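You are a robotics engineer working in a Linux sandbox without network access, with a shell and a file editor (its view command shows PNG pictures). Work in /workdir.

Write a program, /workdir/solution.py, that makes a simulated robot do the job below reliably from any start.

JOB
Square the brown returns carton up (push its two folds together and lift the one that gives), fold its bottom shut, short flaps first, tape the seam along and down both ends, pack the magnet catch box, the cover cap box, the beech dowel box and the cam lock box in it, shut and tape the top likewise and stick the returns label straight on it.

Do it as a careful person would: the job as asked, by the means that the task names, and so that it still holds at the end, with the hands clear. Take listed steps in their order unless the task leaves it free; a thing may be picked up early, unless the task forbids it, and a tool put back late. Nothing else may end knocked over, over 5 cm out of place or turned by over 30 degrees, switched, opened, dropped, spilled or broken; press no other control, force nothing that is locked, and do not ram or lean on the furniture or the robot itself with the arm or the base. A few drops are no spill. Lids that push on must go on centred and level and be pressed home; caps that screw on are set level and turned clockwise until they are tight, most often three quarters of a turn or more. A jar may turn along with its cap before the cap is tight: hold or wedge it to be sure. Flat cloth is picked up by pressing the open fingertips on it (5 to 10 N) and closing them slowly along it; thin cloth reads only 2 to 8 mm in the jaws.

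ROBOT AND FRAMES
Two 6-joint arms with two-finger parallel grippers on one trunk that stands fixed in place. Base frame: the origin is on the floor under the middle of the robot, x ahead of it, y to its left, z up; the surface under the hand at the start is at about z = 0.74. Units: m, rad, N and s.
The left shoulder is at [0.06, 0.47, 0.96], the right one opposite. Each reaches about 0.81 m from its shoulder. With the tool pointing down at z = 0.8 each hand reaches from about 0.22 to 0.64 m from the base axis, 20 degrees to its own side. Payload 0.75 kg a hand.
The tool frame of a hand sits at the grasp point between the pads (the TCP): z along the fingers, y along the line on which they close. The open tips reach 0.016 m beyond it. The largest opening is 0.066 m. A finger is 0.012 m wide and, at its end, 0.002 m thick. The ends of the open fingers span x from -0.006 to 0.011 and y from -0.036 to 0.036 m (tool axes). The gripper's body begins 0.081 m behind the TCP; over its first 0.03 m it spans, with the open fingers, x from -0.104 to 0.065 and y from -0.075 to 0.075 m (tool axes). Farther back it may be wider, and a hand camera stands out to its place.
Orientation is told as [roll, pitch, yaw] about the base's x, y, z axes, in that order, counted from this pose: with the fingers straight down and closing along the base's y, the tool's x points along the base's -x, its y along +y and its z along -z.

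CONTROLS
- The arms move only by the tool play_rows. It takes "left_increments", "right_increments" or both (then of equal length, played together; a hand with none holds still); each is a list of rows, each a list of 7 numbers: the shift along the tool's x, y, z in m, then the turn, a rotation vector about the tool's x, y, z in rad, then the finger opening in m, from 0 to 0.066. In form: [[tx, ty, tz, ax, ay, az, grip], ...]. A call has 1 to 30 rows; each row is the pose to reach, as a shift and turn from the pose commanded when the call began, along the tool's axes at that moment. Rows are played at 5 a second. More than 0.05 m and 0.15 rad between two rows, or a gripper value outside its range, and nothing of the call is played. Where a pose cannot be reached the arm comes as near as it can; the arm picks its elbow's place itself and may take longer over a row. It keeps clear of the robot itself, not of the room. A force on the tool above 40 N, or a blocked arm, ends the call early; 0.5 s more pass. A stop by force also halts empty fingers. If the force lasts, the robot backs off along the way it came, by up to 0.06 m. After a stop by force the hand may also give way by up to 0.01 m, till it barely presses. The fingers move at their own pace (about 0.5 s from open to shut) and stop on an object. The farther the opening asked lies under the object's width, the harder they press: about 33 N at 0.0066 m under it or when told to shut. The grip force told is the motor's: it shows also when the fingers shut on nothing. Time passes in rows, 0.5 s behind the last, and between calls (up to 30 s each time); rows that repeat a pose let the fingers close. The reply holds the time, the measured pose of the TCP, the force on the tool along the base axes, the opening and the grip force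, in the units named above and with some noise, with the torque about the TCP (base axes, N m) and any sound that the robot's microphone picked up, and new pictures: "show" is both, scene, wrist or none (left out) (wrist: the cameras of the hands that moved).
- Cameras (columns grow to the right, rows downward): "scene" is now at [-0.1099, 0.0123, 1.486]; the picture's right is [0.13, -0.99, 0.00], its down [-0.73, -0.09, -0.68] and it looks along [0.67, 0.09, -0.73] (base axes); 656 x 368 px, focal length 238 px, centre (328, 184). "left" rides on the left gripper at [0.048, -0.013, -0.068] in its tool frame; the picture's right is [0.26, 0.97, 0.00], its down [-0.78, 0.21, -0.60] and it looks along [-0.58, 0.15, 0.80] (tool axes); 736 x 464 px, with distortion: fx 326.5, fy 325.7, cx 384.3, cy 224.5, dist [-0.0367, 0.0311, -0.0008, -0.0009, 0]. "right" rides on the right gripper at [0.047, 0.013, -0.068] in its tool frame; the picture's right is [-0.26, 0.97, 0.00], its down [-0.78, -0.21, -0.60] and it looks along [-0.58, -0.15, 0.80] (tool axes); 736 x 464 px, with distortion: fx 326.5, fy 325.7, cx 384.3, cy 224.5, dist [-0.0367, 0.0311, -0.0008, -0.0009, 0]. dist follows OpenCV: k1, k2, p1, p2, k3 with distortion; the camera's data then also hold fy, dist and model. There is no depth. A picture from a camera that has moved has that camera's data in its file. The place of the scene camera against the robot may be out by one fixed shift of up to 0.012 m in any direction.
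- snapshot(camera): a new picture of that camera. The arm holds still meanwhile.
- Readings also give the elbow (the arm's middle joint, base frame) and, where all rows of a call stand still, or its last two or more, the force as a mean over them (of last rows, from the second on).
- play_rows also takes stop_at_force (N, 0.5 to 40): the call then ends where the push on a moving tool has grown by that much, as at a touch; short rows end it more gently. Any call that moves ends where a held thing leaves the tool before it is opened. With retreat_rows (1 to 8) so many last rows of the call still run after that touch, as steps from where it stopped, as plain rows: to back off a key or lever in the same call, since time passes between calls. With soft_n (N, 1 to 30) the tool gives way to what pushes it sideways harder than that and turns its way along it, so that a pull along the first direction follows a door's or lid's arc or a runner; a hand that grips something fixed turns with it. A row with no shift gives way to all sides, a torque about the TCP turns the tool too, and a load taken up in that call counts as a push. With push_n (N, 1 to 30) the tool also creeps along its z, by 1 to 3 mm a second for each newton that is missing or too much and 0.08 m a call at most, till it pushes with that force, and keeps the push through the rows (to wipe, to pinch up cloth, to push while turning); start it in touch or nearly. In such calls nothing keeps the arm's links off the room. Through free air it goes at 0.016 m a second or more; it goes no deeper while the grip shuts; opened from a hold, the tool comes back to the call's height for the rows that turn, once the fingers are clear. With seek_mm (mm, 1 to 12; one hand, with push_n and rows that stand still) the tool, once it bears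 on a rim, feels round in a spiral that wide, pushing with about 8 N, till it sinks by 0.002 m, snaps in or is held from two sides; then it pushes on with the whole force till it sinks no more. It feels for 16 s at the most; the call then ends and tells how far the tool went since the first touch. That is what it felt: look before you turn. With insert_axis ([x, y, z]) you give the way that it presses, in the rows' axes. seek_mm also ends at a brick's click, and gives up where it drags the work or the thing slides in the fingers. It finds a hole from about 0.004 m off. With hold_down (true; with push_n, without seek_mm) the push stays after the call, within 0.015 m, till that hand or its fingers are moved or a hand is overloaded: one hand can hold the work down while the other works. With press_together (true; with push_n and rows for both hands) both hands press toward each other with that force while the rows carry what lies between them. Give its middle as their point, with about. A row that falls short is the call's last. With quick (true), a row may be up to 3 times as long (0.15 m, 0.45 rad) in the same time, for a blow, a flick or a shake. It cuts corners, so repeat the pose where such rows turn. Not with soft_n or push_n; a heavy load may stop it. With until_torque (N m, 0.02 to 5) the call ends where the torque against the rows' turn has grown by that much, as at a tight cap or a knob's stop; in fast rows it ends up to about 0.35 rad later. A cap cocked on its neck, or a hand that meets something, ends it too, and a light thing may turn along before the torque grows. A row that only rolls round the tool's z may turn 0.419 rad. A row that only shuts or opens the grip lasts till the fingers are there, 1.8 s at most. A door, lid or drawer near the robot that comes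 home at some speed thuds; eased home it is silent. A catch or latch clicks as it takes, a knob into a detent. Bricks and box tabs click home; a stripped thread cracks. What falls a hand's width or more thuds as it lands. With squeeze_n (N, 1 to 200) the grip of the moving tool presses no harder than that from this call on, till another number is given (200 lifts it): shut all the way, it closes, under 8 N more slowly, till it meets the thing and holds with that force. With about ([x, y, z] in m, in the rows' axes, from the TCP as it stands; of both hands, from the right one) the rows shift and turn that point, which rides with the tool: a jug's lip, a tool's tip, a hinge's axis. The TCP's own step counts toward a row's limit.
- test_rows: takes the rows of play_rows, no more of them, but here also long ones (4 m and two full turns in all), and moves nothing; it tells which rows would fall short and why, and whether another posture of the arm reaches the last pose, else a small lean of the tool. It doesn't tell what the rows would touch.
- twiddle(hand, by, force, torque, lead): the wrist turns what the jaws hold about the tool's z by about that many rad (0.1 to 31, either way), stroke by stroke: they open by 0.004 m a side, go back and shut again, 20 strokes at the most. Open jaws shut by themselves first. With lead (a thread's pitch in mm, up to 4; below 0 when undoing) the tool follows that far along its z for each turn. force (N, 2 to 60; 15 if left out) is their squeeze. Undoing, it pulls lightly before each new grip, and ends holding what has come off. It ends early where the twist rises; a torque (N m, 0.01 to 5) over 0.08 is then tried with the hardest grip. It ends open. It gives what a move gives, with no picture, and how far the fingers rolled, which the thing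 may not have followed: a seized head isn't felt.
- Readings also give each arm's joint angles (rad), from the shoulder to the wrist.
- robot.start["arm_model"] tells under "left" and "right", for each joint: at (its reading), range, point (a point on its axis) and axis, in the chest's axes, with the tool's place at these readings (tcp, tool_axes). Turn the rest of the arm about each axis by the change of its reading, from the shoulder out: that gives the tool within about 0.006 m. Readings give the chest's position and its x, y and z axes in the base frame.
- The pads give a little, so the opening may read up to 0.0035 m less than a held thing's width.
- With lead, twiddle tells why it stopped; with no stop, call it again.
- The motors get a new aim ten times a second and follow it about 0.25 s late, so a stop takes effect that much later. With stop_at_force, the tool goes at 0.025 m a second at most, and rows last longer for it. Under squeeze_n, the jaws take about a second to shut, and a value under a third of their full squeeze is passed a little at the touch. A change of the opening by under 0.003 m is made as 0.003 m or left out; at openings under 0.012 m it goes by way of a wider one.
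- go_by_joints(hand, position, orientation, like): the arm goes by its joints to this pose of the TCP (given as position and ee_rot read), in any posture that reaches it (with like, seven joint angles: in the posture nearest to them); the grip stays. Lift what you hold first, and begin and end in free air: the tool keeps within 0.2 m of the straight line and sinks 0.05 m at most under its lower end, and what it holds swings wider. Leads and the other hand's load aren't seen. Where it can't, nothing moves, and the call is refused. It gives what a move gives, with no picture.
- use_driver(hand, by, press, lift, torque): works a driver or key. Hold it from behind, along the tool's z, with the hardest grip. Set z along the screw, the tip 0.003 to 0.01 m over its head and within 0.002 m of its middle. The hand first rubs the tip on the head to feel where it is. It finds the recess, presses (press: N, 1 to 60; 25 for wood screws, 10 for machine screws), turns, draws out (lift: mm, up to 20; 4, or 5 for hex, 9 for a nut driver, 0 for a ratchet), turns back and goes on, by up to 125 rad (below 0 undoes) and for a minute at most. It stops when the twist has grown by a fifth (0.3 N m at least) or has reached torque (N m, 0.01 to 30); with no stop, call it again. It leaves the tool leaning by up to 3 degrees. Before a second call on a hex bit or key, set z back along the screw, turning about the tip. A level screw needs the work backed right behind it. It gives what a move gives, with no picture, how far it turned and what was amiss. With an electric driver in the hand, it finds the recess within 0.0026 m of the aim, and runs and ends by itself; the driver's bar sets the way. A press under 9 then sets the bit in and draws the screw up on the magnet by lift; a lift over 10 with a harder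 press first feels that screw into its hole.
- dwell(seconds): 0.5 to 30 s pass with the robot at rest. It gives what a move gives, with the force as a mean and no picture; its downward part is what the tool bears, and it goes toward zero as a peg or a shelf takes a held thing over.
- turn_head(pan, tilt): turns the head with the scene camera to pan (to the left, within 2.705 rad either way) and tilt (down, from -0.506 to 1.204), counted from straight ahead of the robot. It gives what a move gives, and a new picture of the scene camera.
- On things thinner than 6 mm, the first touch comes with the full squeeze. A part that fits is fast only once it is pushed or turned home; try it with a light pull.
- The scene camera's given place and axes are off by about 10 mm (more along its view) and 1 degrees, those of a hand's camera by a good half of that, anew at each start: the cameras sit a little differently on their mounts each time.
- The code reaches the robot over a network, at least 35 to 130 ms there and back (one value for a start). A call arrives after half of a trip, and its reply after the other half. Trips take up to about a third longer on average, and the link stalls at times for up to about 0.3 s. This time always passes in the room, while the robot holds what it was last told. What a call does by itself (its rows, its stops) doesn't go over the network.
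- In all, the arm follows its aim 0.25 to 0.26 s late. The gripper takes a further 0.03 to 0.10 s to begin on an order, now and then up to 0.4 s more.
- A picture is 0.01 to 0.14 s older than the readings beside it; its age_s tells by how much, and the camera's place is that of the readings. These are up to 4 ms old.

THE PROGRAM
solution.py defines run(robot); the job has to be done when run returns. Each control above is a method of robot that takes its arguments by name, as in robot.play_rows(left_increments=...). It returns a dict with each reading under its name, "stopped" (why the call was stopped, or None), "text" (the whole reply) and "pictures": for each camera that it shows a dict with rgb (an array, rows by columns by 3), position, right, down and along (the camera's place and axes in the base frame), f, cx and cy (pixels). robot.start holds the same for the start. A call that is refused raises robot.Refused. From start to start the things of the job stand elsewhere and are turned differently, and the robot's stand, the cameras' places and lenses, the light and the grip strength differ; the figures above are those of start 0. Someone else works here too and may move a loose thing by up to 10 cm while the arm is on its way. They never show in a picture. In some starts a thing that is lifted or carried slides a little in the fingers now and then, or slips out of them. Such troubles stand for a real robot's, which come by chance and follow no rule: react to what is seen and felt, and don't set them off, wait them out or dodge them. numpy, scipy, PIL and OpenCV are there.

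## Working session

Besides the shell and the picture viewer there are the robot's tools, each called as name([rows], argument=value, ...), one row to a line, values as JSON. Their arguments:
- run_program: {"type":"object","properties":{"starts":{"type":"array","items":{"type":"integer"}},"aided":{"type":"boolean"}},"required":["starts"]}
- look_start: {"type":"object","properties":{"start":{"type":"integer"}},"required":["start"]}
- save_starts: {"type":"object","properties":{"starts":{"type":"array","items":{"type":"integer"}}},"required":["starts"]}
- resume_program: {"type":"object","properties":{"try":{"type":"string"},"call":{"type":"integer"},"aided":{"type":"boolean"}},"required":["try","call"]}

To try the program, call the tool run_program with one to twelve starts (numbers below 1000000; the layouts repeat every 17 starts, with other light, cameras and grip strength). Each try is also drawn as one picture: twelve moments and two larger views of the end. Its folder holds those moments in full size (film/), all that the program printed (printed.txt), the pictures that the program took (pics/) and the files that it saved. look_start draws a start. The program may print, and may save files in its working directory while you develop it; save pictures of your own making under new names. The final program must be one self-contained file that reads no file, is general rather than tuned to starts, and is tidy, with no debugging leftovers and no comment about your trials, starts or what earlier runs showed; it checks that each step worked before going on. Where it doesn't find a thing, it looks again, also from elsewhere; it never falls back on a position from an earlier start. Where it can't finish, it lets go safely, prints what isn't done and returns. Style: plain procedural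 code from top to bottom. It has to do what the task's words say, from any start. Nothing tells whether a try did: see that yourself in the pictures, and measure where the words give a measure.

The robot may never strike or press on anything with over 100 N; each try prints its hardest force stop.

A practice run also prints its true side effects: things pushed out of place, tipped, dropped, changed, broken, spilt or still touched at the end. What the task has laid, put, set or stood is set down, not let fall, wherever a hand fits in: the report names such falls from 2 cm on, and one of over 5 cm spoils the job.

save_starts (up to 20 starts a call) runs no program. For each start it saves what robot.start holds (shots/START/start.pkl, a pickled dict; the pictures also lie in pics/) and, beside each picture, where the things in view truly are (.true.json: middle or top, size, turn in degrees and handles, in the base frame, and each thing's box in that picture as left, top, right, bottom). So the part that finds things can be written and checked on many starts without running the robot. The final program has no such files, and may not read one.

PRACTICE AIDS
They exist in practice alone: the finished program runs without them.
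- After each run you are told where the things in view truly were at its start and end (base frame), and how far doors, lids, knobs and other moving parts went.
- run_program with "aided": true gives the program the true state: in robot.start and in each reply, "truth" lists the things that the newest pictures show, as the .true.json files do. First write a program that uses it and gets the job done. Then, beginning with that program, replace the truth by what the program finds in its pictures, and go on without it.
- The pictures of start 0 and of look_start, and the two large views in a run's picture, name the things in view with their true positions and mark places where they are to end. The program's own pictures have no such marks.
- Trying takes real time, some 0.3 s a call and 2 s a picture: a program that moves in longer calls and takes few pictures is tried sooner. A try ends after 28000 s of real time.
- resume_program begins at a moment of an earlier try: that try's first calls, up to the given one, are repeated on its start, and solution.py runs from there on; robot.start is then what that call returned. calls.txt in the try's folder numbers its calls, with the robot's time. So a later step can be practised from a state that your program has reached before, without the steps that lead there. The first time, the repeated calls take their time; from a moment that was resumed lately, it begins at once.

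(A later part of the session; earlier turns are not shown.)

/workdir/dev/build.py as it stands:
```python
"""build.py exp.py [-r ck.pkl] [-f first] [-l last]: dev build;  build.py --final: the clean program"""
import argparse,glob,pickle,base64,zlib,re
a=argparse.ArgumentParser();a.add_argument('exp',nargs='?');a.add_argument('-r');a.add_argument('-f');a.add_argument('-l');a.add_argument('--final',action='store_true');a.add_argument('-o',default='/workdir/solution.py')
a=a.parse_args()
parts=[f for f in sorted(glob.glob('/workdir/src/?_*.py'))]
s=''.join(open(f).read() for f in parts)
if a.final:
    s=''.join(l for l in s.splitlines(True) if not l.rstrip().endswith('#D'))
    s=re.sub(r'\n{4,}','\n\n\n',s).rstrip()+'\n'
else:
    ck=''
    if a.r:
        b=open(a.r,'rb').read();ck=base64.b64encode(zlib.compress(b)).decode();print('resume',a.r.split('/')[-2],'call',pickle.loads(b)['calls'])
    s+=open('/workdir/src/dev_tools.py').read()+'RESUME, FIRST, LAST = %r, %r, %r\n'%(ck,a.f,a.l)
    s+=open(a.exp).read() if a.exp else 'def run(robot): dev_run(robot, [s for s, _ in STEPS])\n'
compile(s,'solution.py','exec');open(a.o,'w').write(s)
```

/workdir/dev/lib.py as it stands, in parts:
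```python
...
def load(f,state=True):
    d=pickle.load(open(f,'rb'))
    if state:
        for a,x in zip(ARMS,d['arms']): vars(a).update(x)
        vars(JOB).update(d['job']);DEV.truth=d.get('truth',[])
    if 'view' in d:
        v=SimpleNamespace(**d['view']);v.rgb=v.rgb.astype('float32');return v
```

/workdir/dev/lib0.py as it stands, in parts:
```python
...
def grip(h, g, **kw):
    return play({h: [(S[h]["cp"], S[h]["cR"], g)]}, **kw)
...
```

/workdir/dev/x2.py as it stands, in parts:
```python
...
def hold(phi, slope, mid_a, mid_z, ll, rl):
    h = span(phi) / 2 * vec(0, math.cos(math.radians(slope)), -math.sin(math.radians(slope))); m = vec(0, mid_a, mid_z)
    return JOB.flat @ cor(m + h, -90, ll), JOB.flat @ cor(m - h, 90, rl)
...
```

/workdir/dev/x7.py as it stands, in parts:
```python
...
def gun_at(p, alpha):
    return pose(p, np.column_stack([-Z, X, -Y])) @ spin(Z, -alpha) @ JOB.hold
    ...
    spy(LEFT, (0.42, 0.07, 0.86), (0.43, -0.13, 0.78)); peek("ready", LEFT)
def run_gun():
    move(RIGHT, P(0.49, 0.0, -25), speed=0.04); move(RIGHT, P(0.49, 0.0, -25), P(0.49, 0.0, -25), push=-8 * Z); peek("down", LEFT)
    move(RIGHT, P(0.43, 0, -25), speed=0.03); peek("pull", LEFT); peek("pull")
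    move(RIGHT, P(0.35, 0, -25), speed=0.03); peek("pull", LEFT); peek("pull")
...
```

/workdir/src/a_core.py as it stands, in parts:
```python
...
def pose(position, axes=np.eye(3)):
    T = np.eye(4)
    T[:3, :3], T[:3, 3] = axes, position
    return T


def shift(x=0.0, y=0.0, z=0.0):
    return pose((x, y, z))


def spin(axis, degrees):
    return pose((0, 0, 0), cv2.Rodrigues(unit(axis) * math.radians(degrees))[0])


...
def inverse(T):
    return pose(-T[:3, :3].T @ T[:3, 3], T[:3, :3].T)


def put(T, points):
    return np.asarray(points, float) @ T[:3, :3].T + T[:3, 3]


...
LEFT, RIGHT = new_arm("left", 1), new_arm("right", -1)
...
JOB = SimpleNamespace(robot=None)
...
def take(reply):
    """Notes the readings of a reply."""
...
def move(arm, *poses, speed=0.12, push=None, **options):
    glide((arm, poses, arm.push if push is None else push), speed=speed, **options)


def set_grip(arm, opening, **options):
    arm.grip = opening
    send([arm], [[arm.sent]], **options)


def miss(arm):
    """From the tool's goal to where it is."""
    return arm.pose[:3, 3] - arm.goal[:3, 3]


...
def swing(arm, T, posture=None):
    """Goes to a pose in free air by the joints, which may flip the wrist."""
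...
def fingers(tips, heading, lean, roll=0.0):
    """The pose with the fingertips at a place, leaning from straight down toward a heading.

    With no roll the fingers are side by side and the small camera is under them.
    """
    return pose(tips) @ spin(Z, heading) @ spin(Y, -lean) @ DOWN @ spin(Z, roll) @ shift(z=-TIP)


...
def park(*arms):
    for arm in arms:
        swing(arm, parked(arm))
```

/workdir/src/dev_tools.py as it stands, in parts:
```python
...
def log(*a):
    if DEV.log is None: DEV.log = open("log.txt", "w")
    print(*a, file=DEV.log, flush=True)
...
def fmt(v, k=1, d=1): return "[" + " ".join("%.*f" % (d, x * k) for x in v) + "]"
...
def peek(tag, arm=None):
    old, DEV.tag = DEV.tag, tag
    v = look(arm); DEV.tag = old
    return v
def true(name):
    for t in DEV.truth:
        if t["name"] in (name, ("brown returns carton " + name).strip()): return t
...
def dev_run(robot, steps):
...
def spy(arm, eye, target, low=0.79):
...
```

resume_program(try="025_start3", call=58, aided=true)

```text
start 3: the program ran to its end; ended at 94 s after 20 calls; force stops 0; side effects: returns gun is still touched; picture: runs/027_start3/film.png
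truly, at the start (base frame, m): brown returns carton middle [0.41, 0.005, 0.742], turned -90.0 degrees; magnet catch box middle [0.447, 0.315, 0.767], turned 159.0 degrees; brown returns carton inside top [0.365, 0.005, 0.818], turned -90.0 degrees; cover cap box middle [0.35, 0.353, 0.767], turned 159.0 degrees; beech dowel box middle [0.412, 0.225, 0.767], turned 159.0 degrees; cam lock box middle [0.315, 0.263, 0.767], turned 159.0 degrees; returns label middle [0.514, -0.335, 0.815], turned -90.0 degrees; returns board middle [0.381, 0.289, 0.744], turned 159.0 degrees; brown returns carton back bottom flap middle [0.321, -0.145, 0.751], turned to 0.0 degrees (shut 90.0, open 0.0); brown returns carton front bottom flap middle [0.321, 0.005, 0.742], turned to 0.0 degrees (shut 90.0, open 0.0); brown returns carton back wall middle [0.41, -0.145, 0.751], turned to 178.0 degrees (shut 90.0, open 0.0); brown returns carton left bottom flap middle [0.325, 0.035, 0.748], turned to 0.0 degrees (shut 90.0, open 0.0); brown returns carton left wall middle [0.41, 0.035, 0.748], turned to 2.0 degrees (shut 90.0, open 0.0); brown returns carton back top flap middle [0.499, -0.145, 0.751], turned to 0.0 degrees (shut 90.0, open 0.0); brown returns carton front top flap middle [0.499, 0.005, 0.742], turned to 0.0 degrees (shut 90.0, open 0.0); brown returns carton left top flap middle [0.495, 0.035, 0.748], turned to 0.0 degrees (shut 90.0, open 0.0)
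truly, at the end (base frame, m): brown returns carton middle [0.41, 0.005, 0.745], turned -90.0 degrees; magnet catch box middle [0.447, 0.315, 0.767], turned 159.0 degrees; brown returns carton inside top [0.365, 0.002, 0.822], turned -90.0 degrees; cover cap box middle [0.35, 0.353, 0.767], turned 159.0 degrees; beech dowel box middle [0.412, 0.225, 0.767], turned 159.0 degrees; cam lock box middle [0.315, 0.263, 0.767], turned 159.0 degrees; returns label middle [0.514, -0.335, 0.815], turned -90.0 degrees; red tape gun middle [0.487, -0.151, 0.84], turned -154.0 degrees; brown returns carton left wall middle [0.41, 0.035, 0.753], turned to 2.0 degrees (shut 90.0, open 0.0); brown returns carton front top flap middle [0.499, 0.005, 0.745], turned to 0.1 degrees (shut 90.0, open 0.0); brown returns carton left top flap middle [0.495, 0.035, 0.753], turned to -0.0 degrees (shut 90.0, open 0.0); brown returns carton left bottom flap middle [0.325, 0.035, 0.753], turned to -0.0 degrees (shut 90.0, open 0.0); brown returns carton front bottom flap middle [0.321, 0.005, 0.745], turned to 0.0 degrees (shut 90.0, open 0.0); brown returns carton back top flap middle [0.499, -0.145, 0.749], turned to 0.4 degrees (shut 90.0, open 0.0); brown returns carton back wall middle [0.41, -0.145, 0.749], turned to 178.0 degrees (shut 90.0, open 0.0); brown returns carton back bottom flap middle [0.321, -0.145, 0.749], turned to 0.4 degrees (shut 90.0, open 0.0)
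truly, parts that move: brown returns carton back bottom flap turns from 90 (shut) to 0 (open) degrees: 0 at the start, 0 to 0.4 on the way, 0.4 at the end; brown returns carton front bottom flap turns from 90 (shut) to 0 (open) degrees: 0 at the start, 0 to 0 on the way, 0 at the end; brown returns carton back wall turns from 90 (shut) to 0 (open) degrees: 178 at the start, 178 to 178 on the way, 178 at the end; brown returns carton left bottom flap turns from 90 (shut) to 0 (open) degrees: 0 at the start, 0 to 0 on the way, -0 at the end; brown returns carton left wall turns from 90 (shut) to 0 (open) degrees: 2 at the start, 2 to 2 on the way, 2 at the end; brown returns carton back top flap turns from 90 (shut) to 0 (open) degrees: 0 at the start, 0 to 0.4 on the way, 0.4 at the end; brown returns carton front top flap turns from 90 (shut) to 0 (open) degrees: 0 at the start, 0 to 0.1 on the way, 0.1 at the end; brown returns carton left top flap turns from 90 (shut) to 0 (open) degrees: 0 at the start, 0 to 0 on the way, -0 at the end
~^^^^^^^^^^^^^^^^^^^^^^^^^^^^^^^^^^
  File "solution.py", line 268, in move
    glide((arm, poses, arm.push if push is None else push), speed=speed, **options)
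    ~~~~~^^^^^^^^^^^^^^^^^^^^^^^^^^^^^^^^^^^^^^^^^^^^^^^^^^^^^^^^^^^^^^^^^^^^^^^^^^
  File "solution.py", line 264, in glide
    send(arms, [commands_for(*each) for each in zip(arms, tracks, pushes)], **options)
                ~~~~~~~~~~~~^^^^^^^
  File "solution.py", line 221, in commands_for
    raise Trouble(f"the {arm.name} arm cannot reach {T[:3, 3].round(3)}")
<run_path>.Trouble: the right arm cannot reach [ 0.534 -0.122  0.859]
```

```bash
cd /workdir; dev/lg 027 run_gun 130 | grep -v '^  v' | head -40; python3 dev/mont.py runs/027_start3/v*l_*.pkl -s 0.6 -c 3
```

```text
== run_gun call 65 t=77 real 13
    66 r p[0.440 -0.107 0.962] e[-1.3 1.6 4.6] r[0.5 -0.7 0.4] f[0 0 1] w21.6 q[0.5 0.2 1.9 1.4 0.6 0.8]
    67 r p[0.440 -0.109 0.954] e[-1.4 0.4 -3.7] r[-0.4 -0.4 0.7] f[-1 1 9] w21.6 q[0.5 0.2 1.9 1.4 0.6 0.8]
    69 r p[0.382 -0.110 0.953] e[0.2 -1.1 -4.8] r[-1.0 -1.3 0.7] f[7 2 2] w21.6 q[0.6 0.1 2.1 1.5 0.5 0.7]
    72 r p[0.302 -0.112 0.952] e[0.2 -2.8 -5.7] r[-1.1 -1.3 0.8] f[7 3 2] w21.6 q[0.8 -0.1 2.4 1.8 0.4 0.5]
== cut call 74 t=88 real 33
    75 r p[0.450 -0.111 0.919] e[-2.0 -2.1 -16.5] r[-1.6 1.2 0.2] f[-8 -3 -3] w21.6 q[0.4 0.6 1.5 1.1 1.2 1.7]
    77 r p[0.501 -0.109 0.885] e[-2.6 -0.2 -5.3] r[-1.0 2.1 -0.5] f[-12 -3 7] w21.6 q[0.3 0.9 1.0 1.1 1.5 2.0]
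Traceback (most recent call last):
  File "solution.py", line 665, in dev_run
    s()
    ~^^
  File "solution.py", line 715, in cut
    move(RIGHT, P(0.35, 0, a), speed=0.05); peek("a%d" % a, LEFT)
    ~~~~^^^^^^^^^^^^^^^^^^^^^^^^^^^^^^^^^^
  File "solution.py", line 268, in move
    glide((arm, poses, arm.push if push is None else push), speed=speed, **options)
    ~~~~~^^^^^^^^^^^^^^^^^^^^^^^^^^^^^^^^^^^^^^^^^^^^^^^^^^^^^^^^^^^^^^^^^^^^^^^^^^
  File "solution.py", line 264, in glide
    send(arms, [commands_for(*each) for each in zip(arms, tracks, pushes)], **options)
                ~~~~~~~~~~~~^^^^^^^
  File "solution.py", line 221, in commands_for
    raise Trouble(f"the {arm.name} arm cannot reach {T[:3, 3].round(3)}")
<run_path>.Trouble: the right arm cannot reach [ 0.534 -0.122  0.859]
```

View /workdir/dev/v.png

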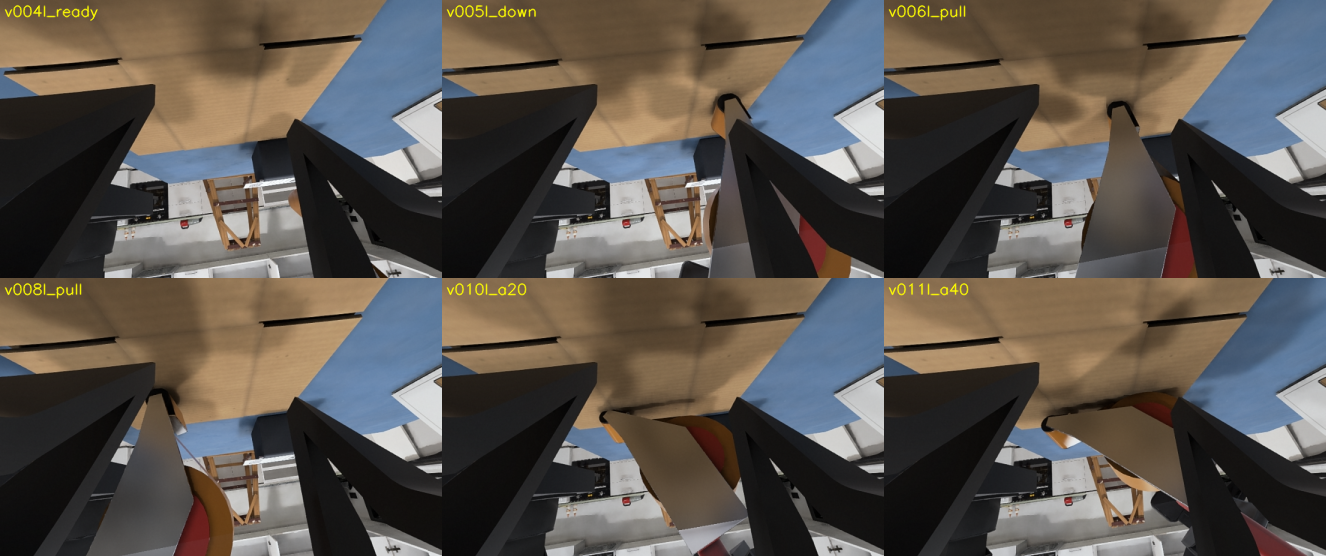

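```bash
cd /workdir; python3 - <<'E'
import pickle,cv2,numpy as np
from PIL import Image
def L(f): return pickle.load(open(f,'rb'))['pic']['rgb']
r='runs/027_start3/'
a=L(r+'v006l_pull.pkl')[::-1,::-1][120:340,230:450]; b=L(r+'v008l_pull.pkl')[::-1,::-1][100:320,350:570]
r='runs/004_start0/'
c=L(r+'g7.pkl')[40:260,200:420]; d=L(r+'g2.pkl')[70:290,150:370]; e=L(r+'g1.pkl')[220:440,200:420]; f=L(r+'g4.pkl')[80:300,150:370]
g=lambda x: (255*(cv2.resize(x,None,fx=2,fy=2,interpolation=cv2.INTER_CUBIC)/255.)**0.7).astype('uint8')
Image.fromarray(np.vstack([np.hstack([g(a),g(b),g(c)]),np.hstack([g(d),g(e),g(f)])])).save('dev/v.png')
E
```

```text
(no output)
```

View /workdir/dev/v.png

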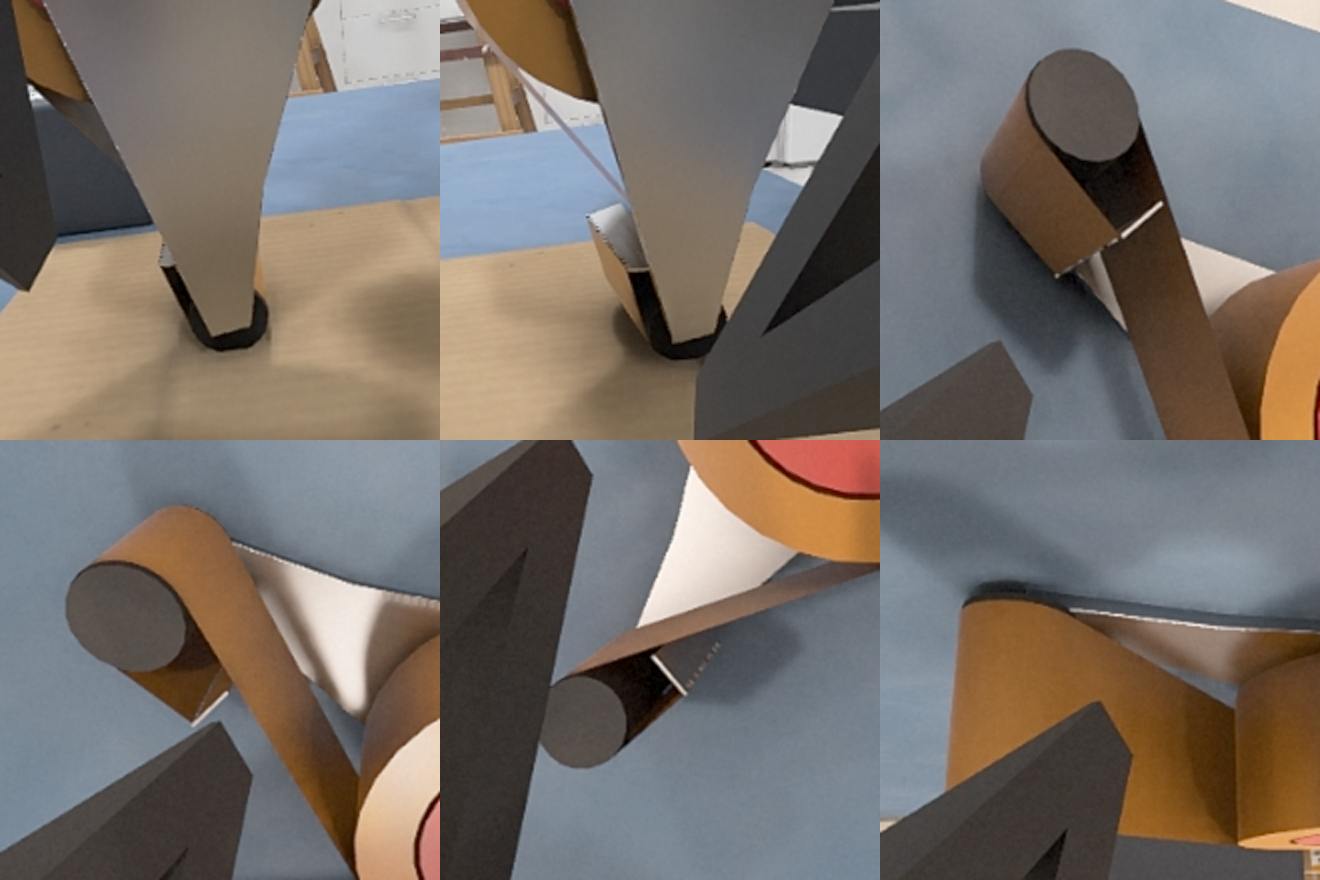

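```bash
cd /workdir; python3 - <<'E'
s=open('dev/x7.py').read()
s=s[:s.index("def run_gun():")]+'''def Q(x, z, alpha): return gun_at((x, -0.075, 0.753 + 0.012 + z), alpha)
def run_gun():
    move(RIGHT, Q(0.43, 0.03, -25)); spy(LEFT, (0.42, 0.09, 0.86), (0.40, -0.075, 0.78))
    move(RIGHT, Q(0.43, 0.0, -25), speed=0.04)
    for f in (8, 14, 20):
        move(RIGHT, *[Q(0.43, 0.0, -25)] * 3, push=-f * Z)
    peek("down", LEFT)
    move(RIGHT, Q(0.36, 0, -25), speed=0.03); peek("pull", LEFT); peek("pull"); log(true("red tape gun"))
    move(RIGHT, Q(0.34, 0.03, -25), push=0 * Z, speed=0.03); peek("lift", LEFT)
LEAN = 0
def run(robot): dev_run(robot, [calibrate, take_gun, regauge, ready, run_gun])
'''
open('dev/x7.py','w').write(s)
E
python3 dev/build.py dev/x7.py -r runs/027_start3/ck_run_gun.pkl
```

```text
resume 027_start3 call 65
```

resume_program(try="027_start3", call=65, aided=true)

```text
start 3: the program ran to its end; ended at 92 s after 12 calls; force stops 0; side effects: returns gun is still touched; picture: runs/028_start3/film.png
truly, at the start (base frame, m): brown returns carton middle [0.41, 0.005, 0.742], turned -90.0 degrees; magnet catch box middle [0.447, 0.315, 0.767], turned 159.0 degrees; brown returns carton inside top [0.365, 0.005, 0.818], turned -90.0 degrees; cover cap box middle [0.35, 0.353, 0.767], turned 159.0 degrees; beech dowel box middle [0.412, 0.225, 0.767], turned 159.0 degrees; cam lock box middle [0.315, 0.263, 0.767], turned 159.0 degrees; returns label middle [0.514, -0.335, 0.815], turned -90.0 degrees; returns board middle [0.381, 0.289, 0.744], turned 159.0 degrees; brown returns carton back bottom flap middle [0.321, -0.145, 0.751], turned to 0.0 degrees (shut 90.0, open 0.0); brown returns carton front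 bottom flap middle [0.321, 0.005, 0.742], turned to 0.0 degrees (shut 90.0, open 0.0); brown returns carton back wall middle [0.41, -0.145, 0.751], turned to 178.0 degrees (shut 90.0, open 0.0); brown returns carton left bottom flap middle [0.325, 0.035, 0.748], turned to 0.0 degrees (shut 90.0, open 0.0); brown returns carton left wall middle [0.41, 0.035, 0.748], turned to 2.0 degrees (shut 90.0, open 0.0); brown returns carton back top flap middle [0.499, -0.145, 0.751], turned to 0.0 degrees (shut 90.0, open 0.0); brown returns carton front top flap middle [0.499, 0.005, 0.742], turned to 0.0 degrees (shut 90.0, open 0.0); brown returns carton left top flap middle [0.495, 0.035, 0.748], turned to 0.0 degrees (shut 90.0, open 0.0)
truly, at the end (base frame, m): magnet catch box middle [0.447, 0.315, 0.767], turned 159.0 degrees; brown returns carton inside top [0.365, 0.005, 0.818], turned -90.0 degrees; cover cap box middle [0.35, 0.353, 0.767], turned 159.0 degrees; beech dowel box middle [0.412, 0.225, 0.767], turned 159.0 degrees; cam lock box middle [0.315, 0.263, 0.767], turned 159.0 degrees; returns label middle [0.514, -0.335, 0.815], turned -90.0 degrees; brown returns carton left wall middle [0.41, 0.035, 0.748], turned to 2.0 degrees (shut 90.0, open 0.0); red tape gun middle [0.327, -0.104, 0.957], turned -55.0 degrees; brown returns carton left top flap middle [0.495, 0.035, 0.748], turned to -0.0 degrees (shut 90.0, open 0.0); brown returns carton left bottom flap middle [0.325, 0.035, 0.748], turned to -0.0 degrees (shut 90.0, open 0.0); brown returns carton front top flap middle [0.499, 0.005, 0.742], turned to 0.1 degrees (shut 90.0, open 0.0); brown returns carton front bottom flap middle [0.321, 0.005, 0.742], turned to 0.0 degrees (shut 90.0,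 open 0.0); brown returns carton back wall middle [0.41, -0.145, 0.751], turned to 178.0 degrees (shut 90.0, open 0.0); brown returns carton back top flap middle [0.499, -0.145, 0.751], turned to 0.4 degrees (shut 90.0, open 0.0); brown returns carton back bottom flap middle [0.321, -0.145, 0.751], turned to 0.0 degrees (shut 90.0, open 0.0); returns board middle [0.381, 0.289, 0.744], turned 159.0 degrees
truly, parts that move: brown returns carton back bottom flap turns from 90 (shut) to 0 (open) degrees: 0 at the start, 0 to 0 on the way, 0 at the end; brown returns carton front bottom flap turns from 90 (shut) to 0 (open) degrees: 0 at the start, 0 to 0 on the way, 0 at the end; brown returns carton back wall turns from 90 (shut) to 0 (open) degrees: 178 at the start, 178 to 178 on the way, 178 at the end; brown returns carton left bottom flap turns from 90 (shut) to 0 (open) degrees: 0 at the start, 0 to 0 on the way, -0 at the end; brown returns carton left wall turns from 90 (shut) to 0 (open) degrees: 2 at the start, 2 to 2 on the way, 2 at the end; brown returns carton back top flap turns from 90 (shut) to 0 (open) degrees: 0 at the start, 0 to 0.4 on the way, 0.4 at the end; brown returns carton front top flap turns from 90 (shut) to 0 (open) degrees: 0 at the start, 0 to 0.1 on the way, 0.1 at the end; brown returns carton left top flap turns from 90 (shut) to 0 (open) degrees: 0 at the start, 0 to 0 on the way, -0 at the end
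```

```bash
cd /workdir; dev/lg 028 run_gun 200 | grep -v '^  v' | head -40; python3 dev/mont.py runs/028_start3/v*_*.pkl -s 0.85 -c 2 -f
```

```text
== run_gun call 65 t=0 real 0
    66 r p[0.381 -0.055 0.992] e[-0.6 -0.7 4.5] r[0.4 -0.5 0.1] f[0 0 -1] w21.6 q[0.7 0.1 2.0 1.4 0.5 1.0]
    67 l p[0.405 0.008 0.811] e[0.1 0.8 0.8] r[0.3 -0.1 0.1] f[-10 8 2] w66.0 q[0.8 0.8 1.2 0.6 1.0 -1.3]
    68 r p[0.381 -0.054 0.961] e[-0.3 -0.4 3.1] r[0.2 -0.5 -0.2] f[-1 -1 -2] w21.6 q[0.7 0.2 2.0 1.5 0.4 0.8]
    69 r p[0.380 -0.053 0.959] e[-1.4 0.4 1.7] r[-0.1 -0.9 0.5] f[-2 -1 11] w21.6 q[0.7 0.2 2.0 1.5 0.4 0.8]
    70 r p[0.379 -0.053 0.953] e[-2.1 1.2 -4.3] r[-0.8 -2.1 1.5] f[-3 -1 15] w21.8 q[0.7 0.2 2.0 1.6 0.4 0.7]
    71 r p[0.372 -0.059 0.911] e[-8.4 -4.6 -45.2] r[-4.5 2.2 0.8] f[2 1 5] w21.2 q[0.7 0.3 2.0 1.5 0.4 0.8]
    73 r p[0.307 -0.066 0.909] e[-3.8 -10.9 -47.1] r[-5.6 2.4 0.3] f[6 6 -5] w21.0 q[0.9 0.1 2.2 1.8 0.3 0.6]
{'name': 'red tape gun', 'centre': [0.344, -0.12, 0.887], 'size': [0.307, 0.125, 0.058], 'yaw': -59.0, 'tilt': 52, 'foot_top_z': [0.739, 1.034], 'handles': [[0.294, -0.066, 0.947]]}
    76 r p[0.290 -0.052 0.986] e[-1.7 1.6 -1.9] r[0.0 0.3 0.1] f[2 1 -7] w20.8 q[0.9 -0.0 2.2 1.5 0.3 0.9]
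== end call 77 t=91 real 24
```

View /workdir/dev/v.png

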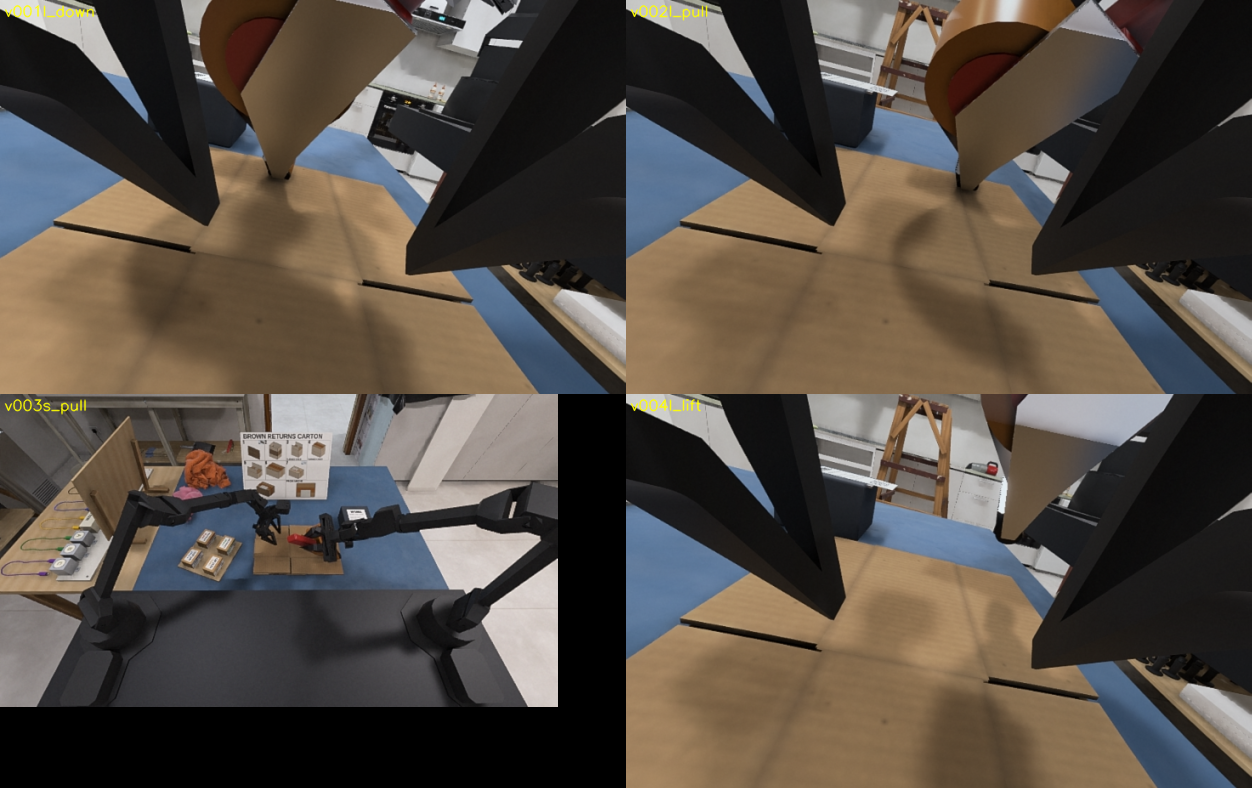

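```bash
cd /workdir; cat > dev/x8.py <<'E'
def gun_true():
    t = true("red tape gun")
    return pose(t["centre"]) @ spin(Z, t["yaw"]) @ shift(0.0343, 0.008)
def grips():
    for u, w, lean in ((-0.075, -0.012, 0), (-0.075, -0.004, 0), (-0.075, 0.004, 0), (-0.075, -0.02, 0), (-0.07, -0.01, 15), (-0.068, -0.008, 42), (-0.085, -0.012, -15)):
        peek("gun"); G = gun_true()
        T = G @ fingers((u, -0.0255, w), 0, lean)
        RIGHT.load = (0, 0 * Z); set_grip(RIGHT, 0.05)
        try:
            swing(RIGHT, shift(z=0.05) @ T); move(RIGHT, T, speed=0.06)
        except Trouble as e:
            log("TRIAL", u, w, lean, e); park(RIGHT); continue
        set_grip(RIGHT, 0.0); wd = RIGHT.width
        move(RIGHT, shift(z=0.035) @ T, speed=0.04); take(JOB.robot.dwell(seconds=1)); peek("up"); t = true("red tape gun")
        log("TRIAL", u, w, lean, wd, RIGHT.width, t and (t["tilt"], t["foot_top_z"]), fmt(miss(RIGHT), 1000))
        move(RIGHT, shift(z=0.002) @ T, speed=0.04); set_grip(RIGHT, 0.05); move(RIGHT, shift(z=0.06) @ T); park(RIGHT)
def run(robot): dev_run(robot, [calibrate, grips])
E
python3 dev/build.py dev/x8.py -r runs/011_start3/ck_sq.pkl -f grips
```

```text
resume 011_start3 call 47
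```

resume_program(try="011_start3", call=47, aided=true)

```text
start 3: the program ran to its end; ended at 165 s after 84 calls; force stops 0; side effects: none; picture: runs/029_start3/film.png
truly, at the start (base frame, m): brown returns carton middle [0.41, 0.005, 0.742], turned -90.0 degrees; magnet catch box middle [0.447, 0.315, 0.767], turned 159.0 degrees; brown returns carton inside top [0.365, 0.005, 0.818], turned -90.0 degrees; cover cap box middle [0.35, 0.353, 0.767], turned 159.0 degrees; beech dowel box middle [0.412, 0.225, 0.767], turned 159.0 degrees; cam lock box middle [0.315, 0.263, 0.767], turned 159.0 degrees; returns label middle [0.514, -0.335, 0.815], turned -90.0 degrees; returns board middle [0.381, 0.289, 0.744], turned 159.0 degrees; brown returns carton back bottom flap middle [0.321, -0.145, 0.751], turned to 0.0 degrees (shut 90.0, open 0.0); brown returns carton front bottom flap middle [0.321, 0.005, 0.742], turned to 0.0 degrees (shut 90.0, open 0.0); brown returns carton back wall middle [0.41, -0.145, 0.751], turned to 178.0 degrees (shut 90.0, open 0.0); brown returns carton left bottom flap middle [0.325, 0.035, 0.748], turned to 0.0 degrees (shut 90.0, open 0.0); brown returns carton left wall middle [0.41, 0.035, 0.748], turned to 2.0 degrees (shut 90.0, open 0.0); brown returns carton back top flap middle [0.499, -0.145, 0.751], turned to 0.0 degrees (shut 90.0, open 0.0); brown returns carton front top flap middle [0.499, 0.005, 0.742], turned to 0.0 degrees (shut 90.0, open 0.0); brown returns carton left top flap middle [0.495, 0.035, 0.748], turned to 0.0 degrees (shut 90.0, open 0.0)
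truly, at the end (base frame, m): brown returns carton middle [0.41, 0.005, 0.742], turned -90.0 degrees; magnet catch box middle [0.447, 0.315, 0.767], turned 159.0 degrees; brown returns carton inside top [0.365, 0.005, 0.818], turned -90.0 degrees; cover cap box middle [0.35, 0.353, 0.767], turned 159.0 degrees; beech dowel box middle [0.412, 0.225, 0.767], turned 159.0 degrees; cam lock box middle [0.315, 0.263, 0.767], turned 159.0 degrees; returns label middle [0.514, -0.335, 0.815], turned -90.0 degrees; red tape gun middle [0.435, -0.49, 0.769], turned 1.0 degrees; returns board middle [0.381, 0.289, 0.744], turned 159.0 degrees; label feeder middle [0.54, -0.335, 0.777], turned -90.0 degrees; brown returns carton right bottom flap middle [0.325, -0.175, 0.744], turned to -0.0 degrees (shut 90.0, open 0.0); brown returns carton back bottom flap middle [0.321, -0.145, 0.751], turned to 0.0 degrees (shut 90.0, open 0.0); brown returns carton right wall middle [0.41, -0.175, 0.744], turned to 2.0 degrees (shut 90.0, open 0.0); brown returns carton back wall middle [0.41, -0.145, 0.751], turned to 178.0 degrees (shut 90.0, open 0.0)
truly, parts that move: brown returns carton back bottom flap turns from 90 (shut) to 0 (open) degrees: 0 at the start, 0 to 0 on the way, 0 at the end; brown returns carton front bottom flap turns from 90 (shut) to 0 (open) degrees: 0 at the start, 0 to 0 on the way, 0 at the end; brown returns carton back wall turns from 90 (shut) to 0 (open) degrees: 178 at the start, 178 to 178 on the way, 178 at the end; brown returns carton left bottom flap turns from 90 (shut) to 0 (open) degrees: 0 at the start, 0 to 0 on the way, 0 at the end; brown returns carton left wall turns from 90 (shut) to 0 (open) degrees: 2 at the start, 2 to 2 on the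 way, 2 at the end; brown returns carton back top flap turns from 90 (shut) to 0 (open) degrees: 0 at the start, 0 to 0 on the way, 0 at the end; brown returns carton front top flap turns from 90 (shut) to 0 (open) degrees: 0 at the start, 0 to 0 on the way, 0 at the end; brown returns carton left top flap turns from 90 (shut) to 0 (open) degrees: 0 at the start, 0 to 0 on the way, 0 at the end
```

```bash
cd /workdir; dev/lg 029 grips 200 | grep 'TRIAL\|Trouble\|Error'
```

```text
TRIAL -0.075 -0.012 0 0.0216 0.0216 (1, [0.769, 0.831]) [-1.4 -0.5 -3.3]
TRIAL -0.075 -0.004 0 0.0216 0.0216 (1, [0.767, 0.832]) [-3.1 -0.6 -3.1]
TRIAL -0.075 0.004 0 0.0218 0.0216 (1, [0.765, 0.831]) [-0.9 -2.4 -4.3]
TRIAL -0.075 -0.02 0 0.0218 0.0218 (7, [0.746, 0.844]) [-2.1 -1.9 -3.1]
TRIAL -0.07 -0.01 15 0.0216 0.0216 (1, [0.768, 0.83]) [-2.5 -0.7 -3.3]
TRIAL -0.068 -0.008 42 0.0216 0.0216 (2, [0.763, 0.829]) [-4.0 0.0 -6.1]
TRIAL -0.085 -0.012 -15 0.0218 0.0216 (2, [0.762, 0.833]) [-1.1 -2.0 -4.3]
```

```bash
cd /workdir
cat > dev/x7.py <<'E'
def gun_true():
    t = true("red tape gun")
    return pose(t["centre"]) @ spin(Z, t["yaw"]) @ shift(0.0343 + 0.1074, 0.008 - 0.0624)
def take_gun():
    peek("gun"); G = gun_true()
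    JOB.hold = fingers((-0.075 - 0.1074, 0.0369, -0.008), 0, 10)
    T = G @ JOB.hold
    set_grip(RIGHT, 0.05); swing(RIGHT, T @ shift(z=-0.06)); move(RIGHT, T, speed=0.06)
    set_grip(RIGHT, 0.0)
    JOB.hold = inverse(G) @ RIGHT.pose; JOB.hold[1, 3] = 0.0369
    RIGHT.load = (0.24, put(inverse(JOB.hold), (-0.1, 0.05, 0)))
    move(RIGHT, shift(z=0.25) @ T, speed=0.1); peek("up", RIGHT)
    swing(RIGHT, Q(0.43, 0.05, -25)); peek("ready"); log(true("red tape gun")); peek("ready", RIGHT)
    spy(LEFT, (0.42, 0.09, 0.86), (0.40, -0.075, 0.78))
def gun_at(p, alpha):
    return pose(p, np.column_stack([-Z, X, -Y])) @ spin(Z, -alpha) @ JOB.hold
def Q(x, z, alpha): return gun_at((x, -0.075, 0.753 + 0.012 + z), alpha)
def run_gun():
    move(RIGHT, Q(0.43, 0.0, -25), speed=0.04)
    for f in (5, 10):
        move(RIGHT, *[Q(0.43, 0.0, -25)] * 3, push=-f * Z)
    peek("down", LEFT)
    move(RIGHT, Q(0.36, 0, -25), speed=0.03); peek("pull", LEFT); peek("pull"); log(true("red tape gun"))
    move(RIGHT, *[Q(0.36, 0, a) for a in range(-20, 36, 5)], speed=0.05); peek("a35", LEFT); log(true("red tape gun"))
    move(RIGHT, Q(0.33, 0, 35), speed=0.03); peek("pull", LEFT)
    move(RIGHT, Q(0.32, 0.03, 35), push=0 * Z, speed=0.03); peek("lift", LEFT)
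def run(robot): dev_run(robot, [calibrate, take_gun, run_gun])
E
python3 dev/build.py dev/x7.py -r runs/011_start3/ck_sq.pkl -f take_gun
```

```text
resume 011_start3 call 47
```

resume_program(try="011_start3", call=47, aided=true)

```text
start 3: the program ran to its end; ended at 89 s after 24 calls; force stops 0; side effects: returns gun is still touched; picture: runs/030_start3/film.png
truly, at the start (base frame, m): brown returns carton middle [0.41, 0.005, 0.742], turned -90.0 degrees; magnet catch box middle [0.447, 0.315, 0.767], turned 159.0 degrees; brown returns carton inside top [0.365, 0.005, 0.818], turned -90.0 degrees; cover cap box middle [0.35, 0.353, 0.767], turned 159.0 degrees; beech dowel box middle [0.412, 0.225, 0.767], turned 159.0 degrees; cam lock box middle [0.315, 0.263, 0.767], turned 159.0 degrees; returns label middle [0.514, -0.335, 0.815], turned -90.0 degrees; returns board middle [0.381, 0.289, 0.744], turned 159.0 degrees; brown returns carton back bottom flap middle [0.321, -0.145, 0.751], turned to 0.0 degrees (shut 90.0, open 0.0); brown returns carton front bottom flap middle [0.321, 0.005, 0.742], turned to 0.0 degrees (shut 90.0, open 0.0); brown returns carton back wall middle [0.41, -0.145, 0.751], turned to 178.0 degrees (shut 90.0, open 0.0); brown returns carton left bottom flap middle [0.325, 0.035, 0.748], turned to 0.0 degrees (shut 90.0, open 0.0); brown returns carton left wall middle [0.41, 0.035, 0.748], turned to 2.0 degrees (shut 90.0, open 0.0); brown returns carton back top flap middle [0.499, -0.145, 0.751], turned to 0.0 degrees (shut 90.0, open 0.0); brown returns carton front top flap middle [0.499, 0.005, 0.742], turned to 0.0 degrees (shut 90.0, open 0.0); brown returns carton left top flap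 middle [0.495, 0.035, 0.748], turned to 0.0 degrees (shut 90.0, open 0.0)
truly, at the end (base frame, m): magnet catch box middle [0.447, 0.315, 0.767], turned 159.0 degrees; brown returns carton inside top [0.365, 0.005, 0.818], turned -90.0 degrees; cover cap box middle [0.35, 0.353, 0.767], turned 159.0 degrees; beech dowel box middle [0.412, 0.225, 0.767], turned 159.0 degrees; cam lock box middle [0.315, 0.263, 0.767], turned 159.0 degrees; returns label middle [0.514, -0.335, 0.815], turned -90.0 degrees; red tape gun middle [0.444, -0.076, 0.871], turned 179.0 degrees; brown returns carton left wall middle [0.41, 0.035, 0.748], turned to 2.0 degrees (shut 90.0, open 0.0); brown returns carton left top flap middle [0.495, 0.035, 0.748], turned to 0.0 degrees (shut 90.0, open 0.0); brown returns carton left bottom flap middle [0.325, 0.035, 0.748], turned to 0.0 degrees (shut 90.0, open 0.0); brown returns carton front top flap middle [0.499, 0.005, 0.742], turned to 0.0 degrees (shut 90.0, open 0.0); brown returns carton front bottom flap middle [0.321, 0.005, 0.742], turned to 0.0 degrees (shut 90.0, open 0.0); brown returns carton back wall middle [0.41, -0.145, 0.751], turned to 178.0 degrees (shut 90.0, open 0.0); brown returns carton back top flap middle [0.499, -0.145, 0.751], turned to 0.5 degrees (shut 90.0, open 0.0); brown returns carton back bottom flap middle [0.321, -0.145, 0.751], turned to 0.5 degrees (shut 90.0, open 0.0); returns board middle [0.381, 0.289, 0.744], turned 159.0 degrees
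truly, parts that move: brown returns carton back bottom flap turns from 90 (shut) to 0 (open) degrees: 0 at the start, 0 to 0.5 on the way, 0.5 at the end; brown returns carton front bottom flap turns from 90 (shut) to 0 (open) degrees: 0 at the start, 0 to 0 on the way, 0 at the end; brown returns carton back wall turns from 90 (shut) to 0 (open) degrees: 178 at the start, 178 to 178 on the way, 178 at the end; brown returns carton left bottom flap turns from 90 (shut) to 0 (open) degrees: 0 at the start, 0 to 0 on the way, 0 at the end; brown returns carton left wall turns from 90 (shut) to 0 (open) degrees: 2 at the start, 2 to 2 on the way, 2 at the end; brown returns carton back top flap turns from 90 (shut) to 0 (open) degrees: 0 at the start, 0 to 0.5 on the way, 0.5 at the end; brown returns carton front top flap turns from 90 (shut) to 0 (open) degrees: 0 at the start, 0 to 0 on the way, 0 at the end; brown returns carton left top flap turns from 90 (shut) to 0 (open) degrees: 0 at the start, 0 to 0 on the way, 0 at the end
```

```bash
cd /workdir; dev/lg 030 take_gun 200 | grep -v '^  v' | tail -n +5| head -40; python3 dev/mont.py runs/030_start3/v*l_*.pkl runs/030_start3/v*r_ready.pkl -s 0.6 -c 3 -f
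```

```text
    52 r p[0.403 -0.487 0.764] e[4.7 0.7 2.5] r[0.2 -0.7 0.2] f[-5 0 3] w21.6 q[-0.1 0.3 2.3 0.1 0.4 -0.1]
    53 r p[0.396 -0.488 1.009] e[-2.4 -0.8 -1.7] r[-0.5 0.5 -0.1] f[3 0 -8] w21.6 q[-0.1 -0.2 1.9 0.0 1.2 -0.0]
    55 r p[0.387 -0.069 0.993] e[-1.6 0.3 1.2] r[-0.2 0.4 0.2] f[-0 -0 -1] w21.6 q[0.5 0.3 2.0 1.9 1.0 0.4]
{'name': 'red tape gun', 'centre': [0.421, -0.078, 0.964], 'size': [0.307, 0.125, 0.058], 'yaw': -3.0, 'tilt': 89, 'foot_top_z': [0.798, 1.13], 'handles': [[0.366, -0.076, 1.042]]}
    58 l p[0.404 0.007 0.811] e[-0.3 -0.2 0.7] r[-0.2 -0.2 -0.0] f[-9 8 1] w66.0 q[0.8 0.8 1.2 0.6 1.0 -1.3]
== run_gun call 58 t=73 real 22
    59 r p[0.387 -0.069 0.943] e[-1.5 0.9 1.6] r[-0.0 0.1 0.4] f[1 1 -0] w21.6 q[0.5 0.4 2.1 2.0 1.0 0.2]
    60 r p[0.386 -0.068 0.941] e[-2.0 1.4 -0.6] r[0.2 -0.7 0.5] f[0 0 8] w21.6 q[0.5 0.4 2.1 2.0 1.0 0.2]
    61 r p[0.387 -0.068 0.941] e[-1.7 1.4 -0.4] r[0.2 -1.1 0.4] f[-1 -0 15] w21.6 q[0.5 0.4 2.1 2.0 1.0 0.2]
    63 r p[0.322 -0.072 0.939] e[3.3 -2.3 -2.2] r[-0.6 -2.4 0.0] f[6 3 5] w21.6 q[0.6 0.3 2.3 2.2 1.0 0.0]
{'name': 'red tape gun', 'centre': [0.357, -0.08, 0.913], 'size': [0.307, 0.125, 0.058], 'yaw': -1.0, 'tilt': 90, 'foot_top_z': [0.748, 1.078], 'handles': [[0.297, -0.079, 0.987]]}
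    66 r p[0.488 -0.070 0.879] e[-3.8 -0.5 -9.9] r[-0.7 2.7 -0.0] f[-9 -5 12] w22.4 q[0.4 0.9 1.4 1.7 1.2 1.5]
{'name': 'red tape gun', 'centre': [0.479, -0.079, 0.839], 'size': [0.307, 0.125, 0.058], 'yaw': -180.0, 'tilt': 89, 'foot_top_z': [0.684, 0.995], 'handles': [[0.53, -0.078, 0.92]]}
    68 r p[0.463 -0.071 0.880] e[0.6 -1.7 -9.3] r[-0.7 1.8 -0.8] f[8 3 2] w22.4 q[0.4 0.8 1.6 1.7 1.2 1.4]
    70 r p[0.448 -0.068 0.913] e[-3.8 1.2 -6.1] r[-1.2 0.1 0.5] f[8 2 -9] w21.6 q[0.4 0.7 1.6 1.7 1.2 1.5]
== end call 71 t=89 real 56
```

```bash
cd /workdir; ls runs/030_start3; python3 dev/mont.py runs/030_start3/v*l_*.pkl runs/030_start3/v*r_ready.pkl -s 0.6 -c 3 -f
```

```text
calls.txt
ck_end.pkl
ck_run_gun.pkl
ck_take_gun.pkl
film
film.png
log.txt
pics
printed.txt
rows.pkl
solution.py
v001s_gun.pkl
v002r_up.pkl
v003s_ready.pkl
v004r_ready.pkl
v005l_down.pkl
v006l_pull.pkl
v007s_pull.pkl
v008l_a35.pkl
v009l_pull.pkl
v010l_lift.pkl
```

View /workdir/dev/v.png

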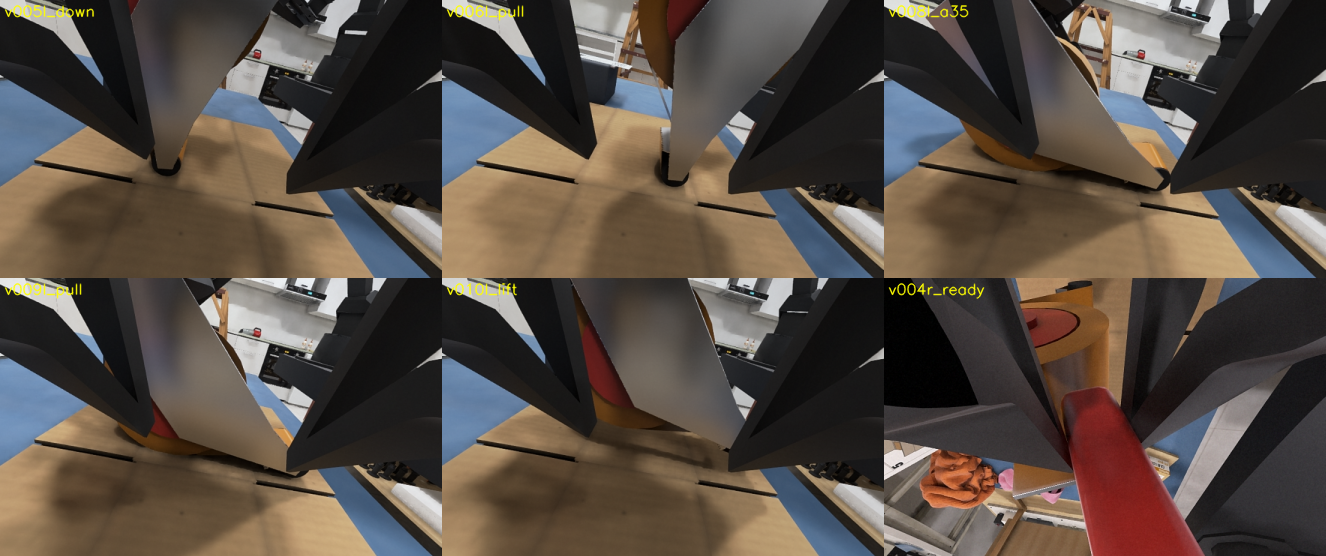

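```bash
cd /workdir; python3 - <<'E'
import pickle,cv2,numpy as np
from PIL import Image
def L(f): return pickle.load(open(f,'rb'))['pic']['rgb']
r='runs/030_start3/'
a=L(r+'v005l_down.pkl')[::-1,::-1][190:330,200:340]; b=L(r+'v006l_pull.pkl')[::-1,::-1][190:330,300:440]
c=L(r+'v008l_a35.pkl')[::-1,::-1][200:340,350:490]
d=L(r+'v004r_ready.pkl')[::-1,::-1][0:140,220:360]
g=lambda x: (255*(cv2.resize(x,None,fx=3,fy=3,interpolation=cv2.INTER_CUBIC)/255.)**0.7).astype('uint8')
Image.fromarray(np.vstack([np.hstack([g(a),g(b)]),np.hstack([g(c),g(d)])])).save('dev/v.png')
E
cat runs/030_start3/printed.txt | head -5; python3 - <<'E'
import pickle
d=pickle.load(open('/workdir/shots/0/start.pkl','rb'))
print(d.keys()); print(d['text'][:1500])
E
```

```text
dict_keys(['stopped', 'text', 'clock', 'left_position', 'left_ee_rot', 'left_force', 'left_torque', 'left_gripper_width', 'left_finger_force', 'left_joint angles', 'left_elbow', 'right_position', 'right_ee_rot', 'right_force', 'right_torque', 'right_gripper_width', 'right_finger_force', 'right_joint angles', 'right_elbow', 'chest position', 'chest axes', 'head pan, tilt', 'pictures', 'arm_model'])
clock: 0.0
left_position: [0.3112, 0.1693, 1.0595]
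left_ee_rot: [0.009, 0.007, 0.0]
left_force: [-0.5, 0.5, 0.1]
left_torque: [0.02, 0.01, 0.03]
left_gripper_width: 0.0659
left_finger_force: 0.1
left_joint angles: [0.874, 0.117, 0.0, 1.426, 0.0, 1.609, 0.874]
left_elbow: [0.1199, 0.3982, 1.251]
right_position: [0.3408, -0.0957, 0.9823]
right_ee_rot: [-0.011, 0.007, 0.0]
right_force: [0.9, 1.1, 0.2]
right_torque: [-0.01, 0.03, -0.02]
right_gripper_width: 0.0659
right_finger_force: 0.2
right_joint angles: [0.927, 0.401, 0.0, 1.272, 0.0, 1.482, 0.927]
right_elbow: [0.1631, -0.332, 1.213]
chest position: [-0.0, -0.0, 0.9598]
chest axes: [[1.0, 0.0, 0.0], [0.0, 1.0, 0.0], [0.0, 0.0, 1.0]]
head pan, tilt: [0.126, 0.824]
```

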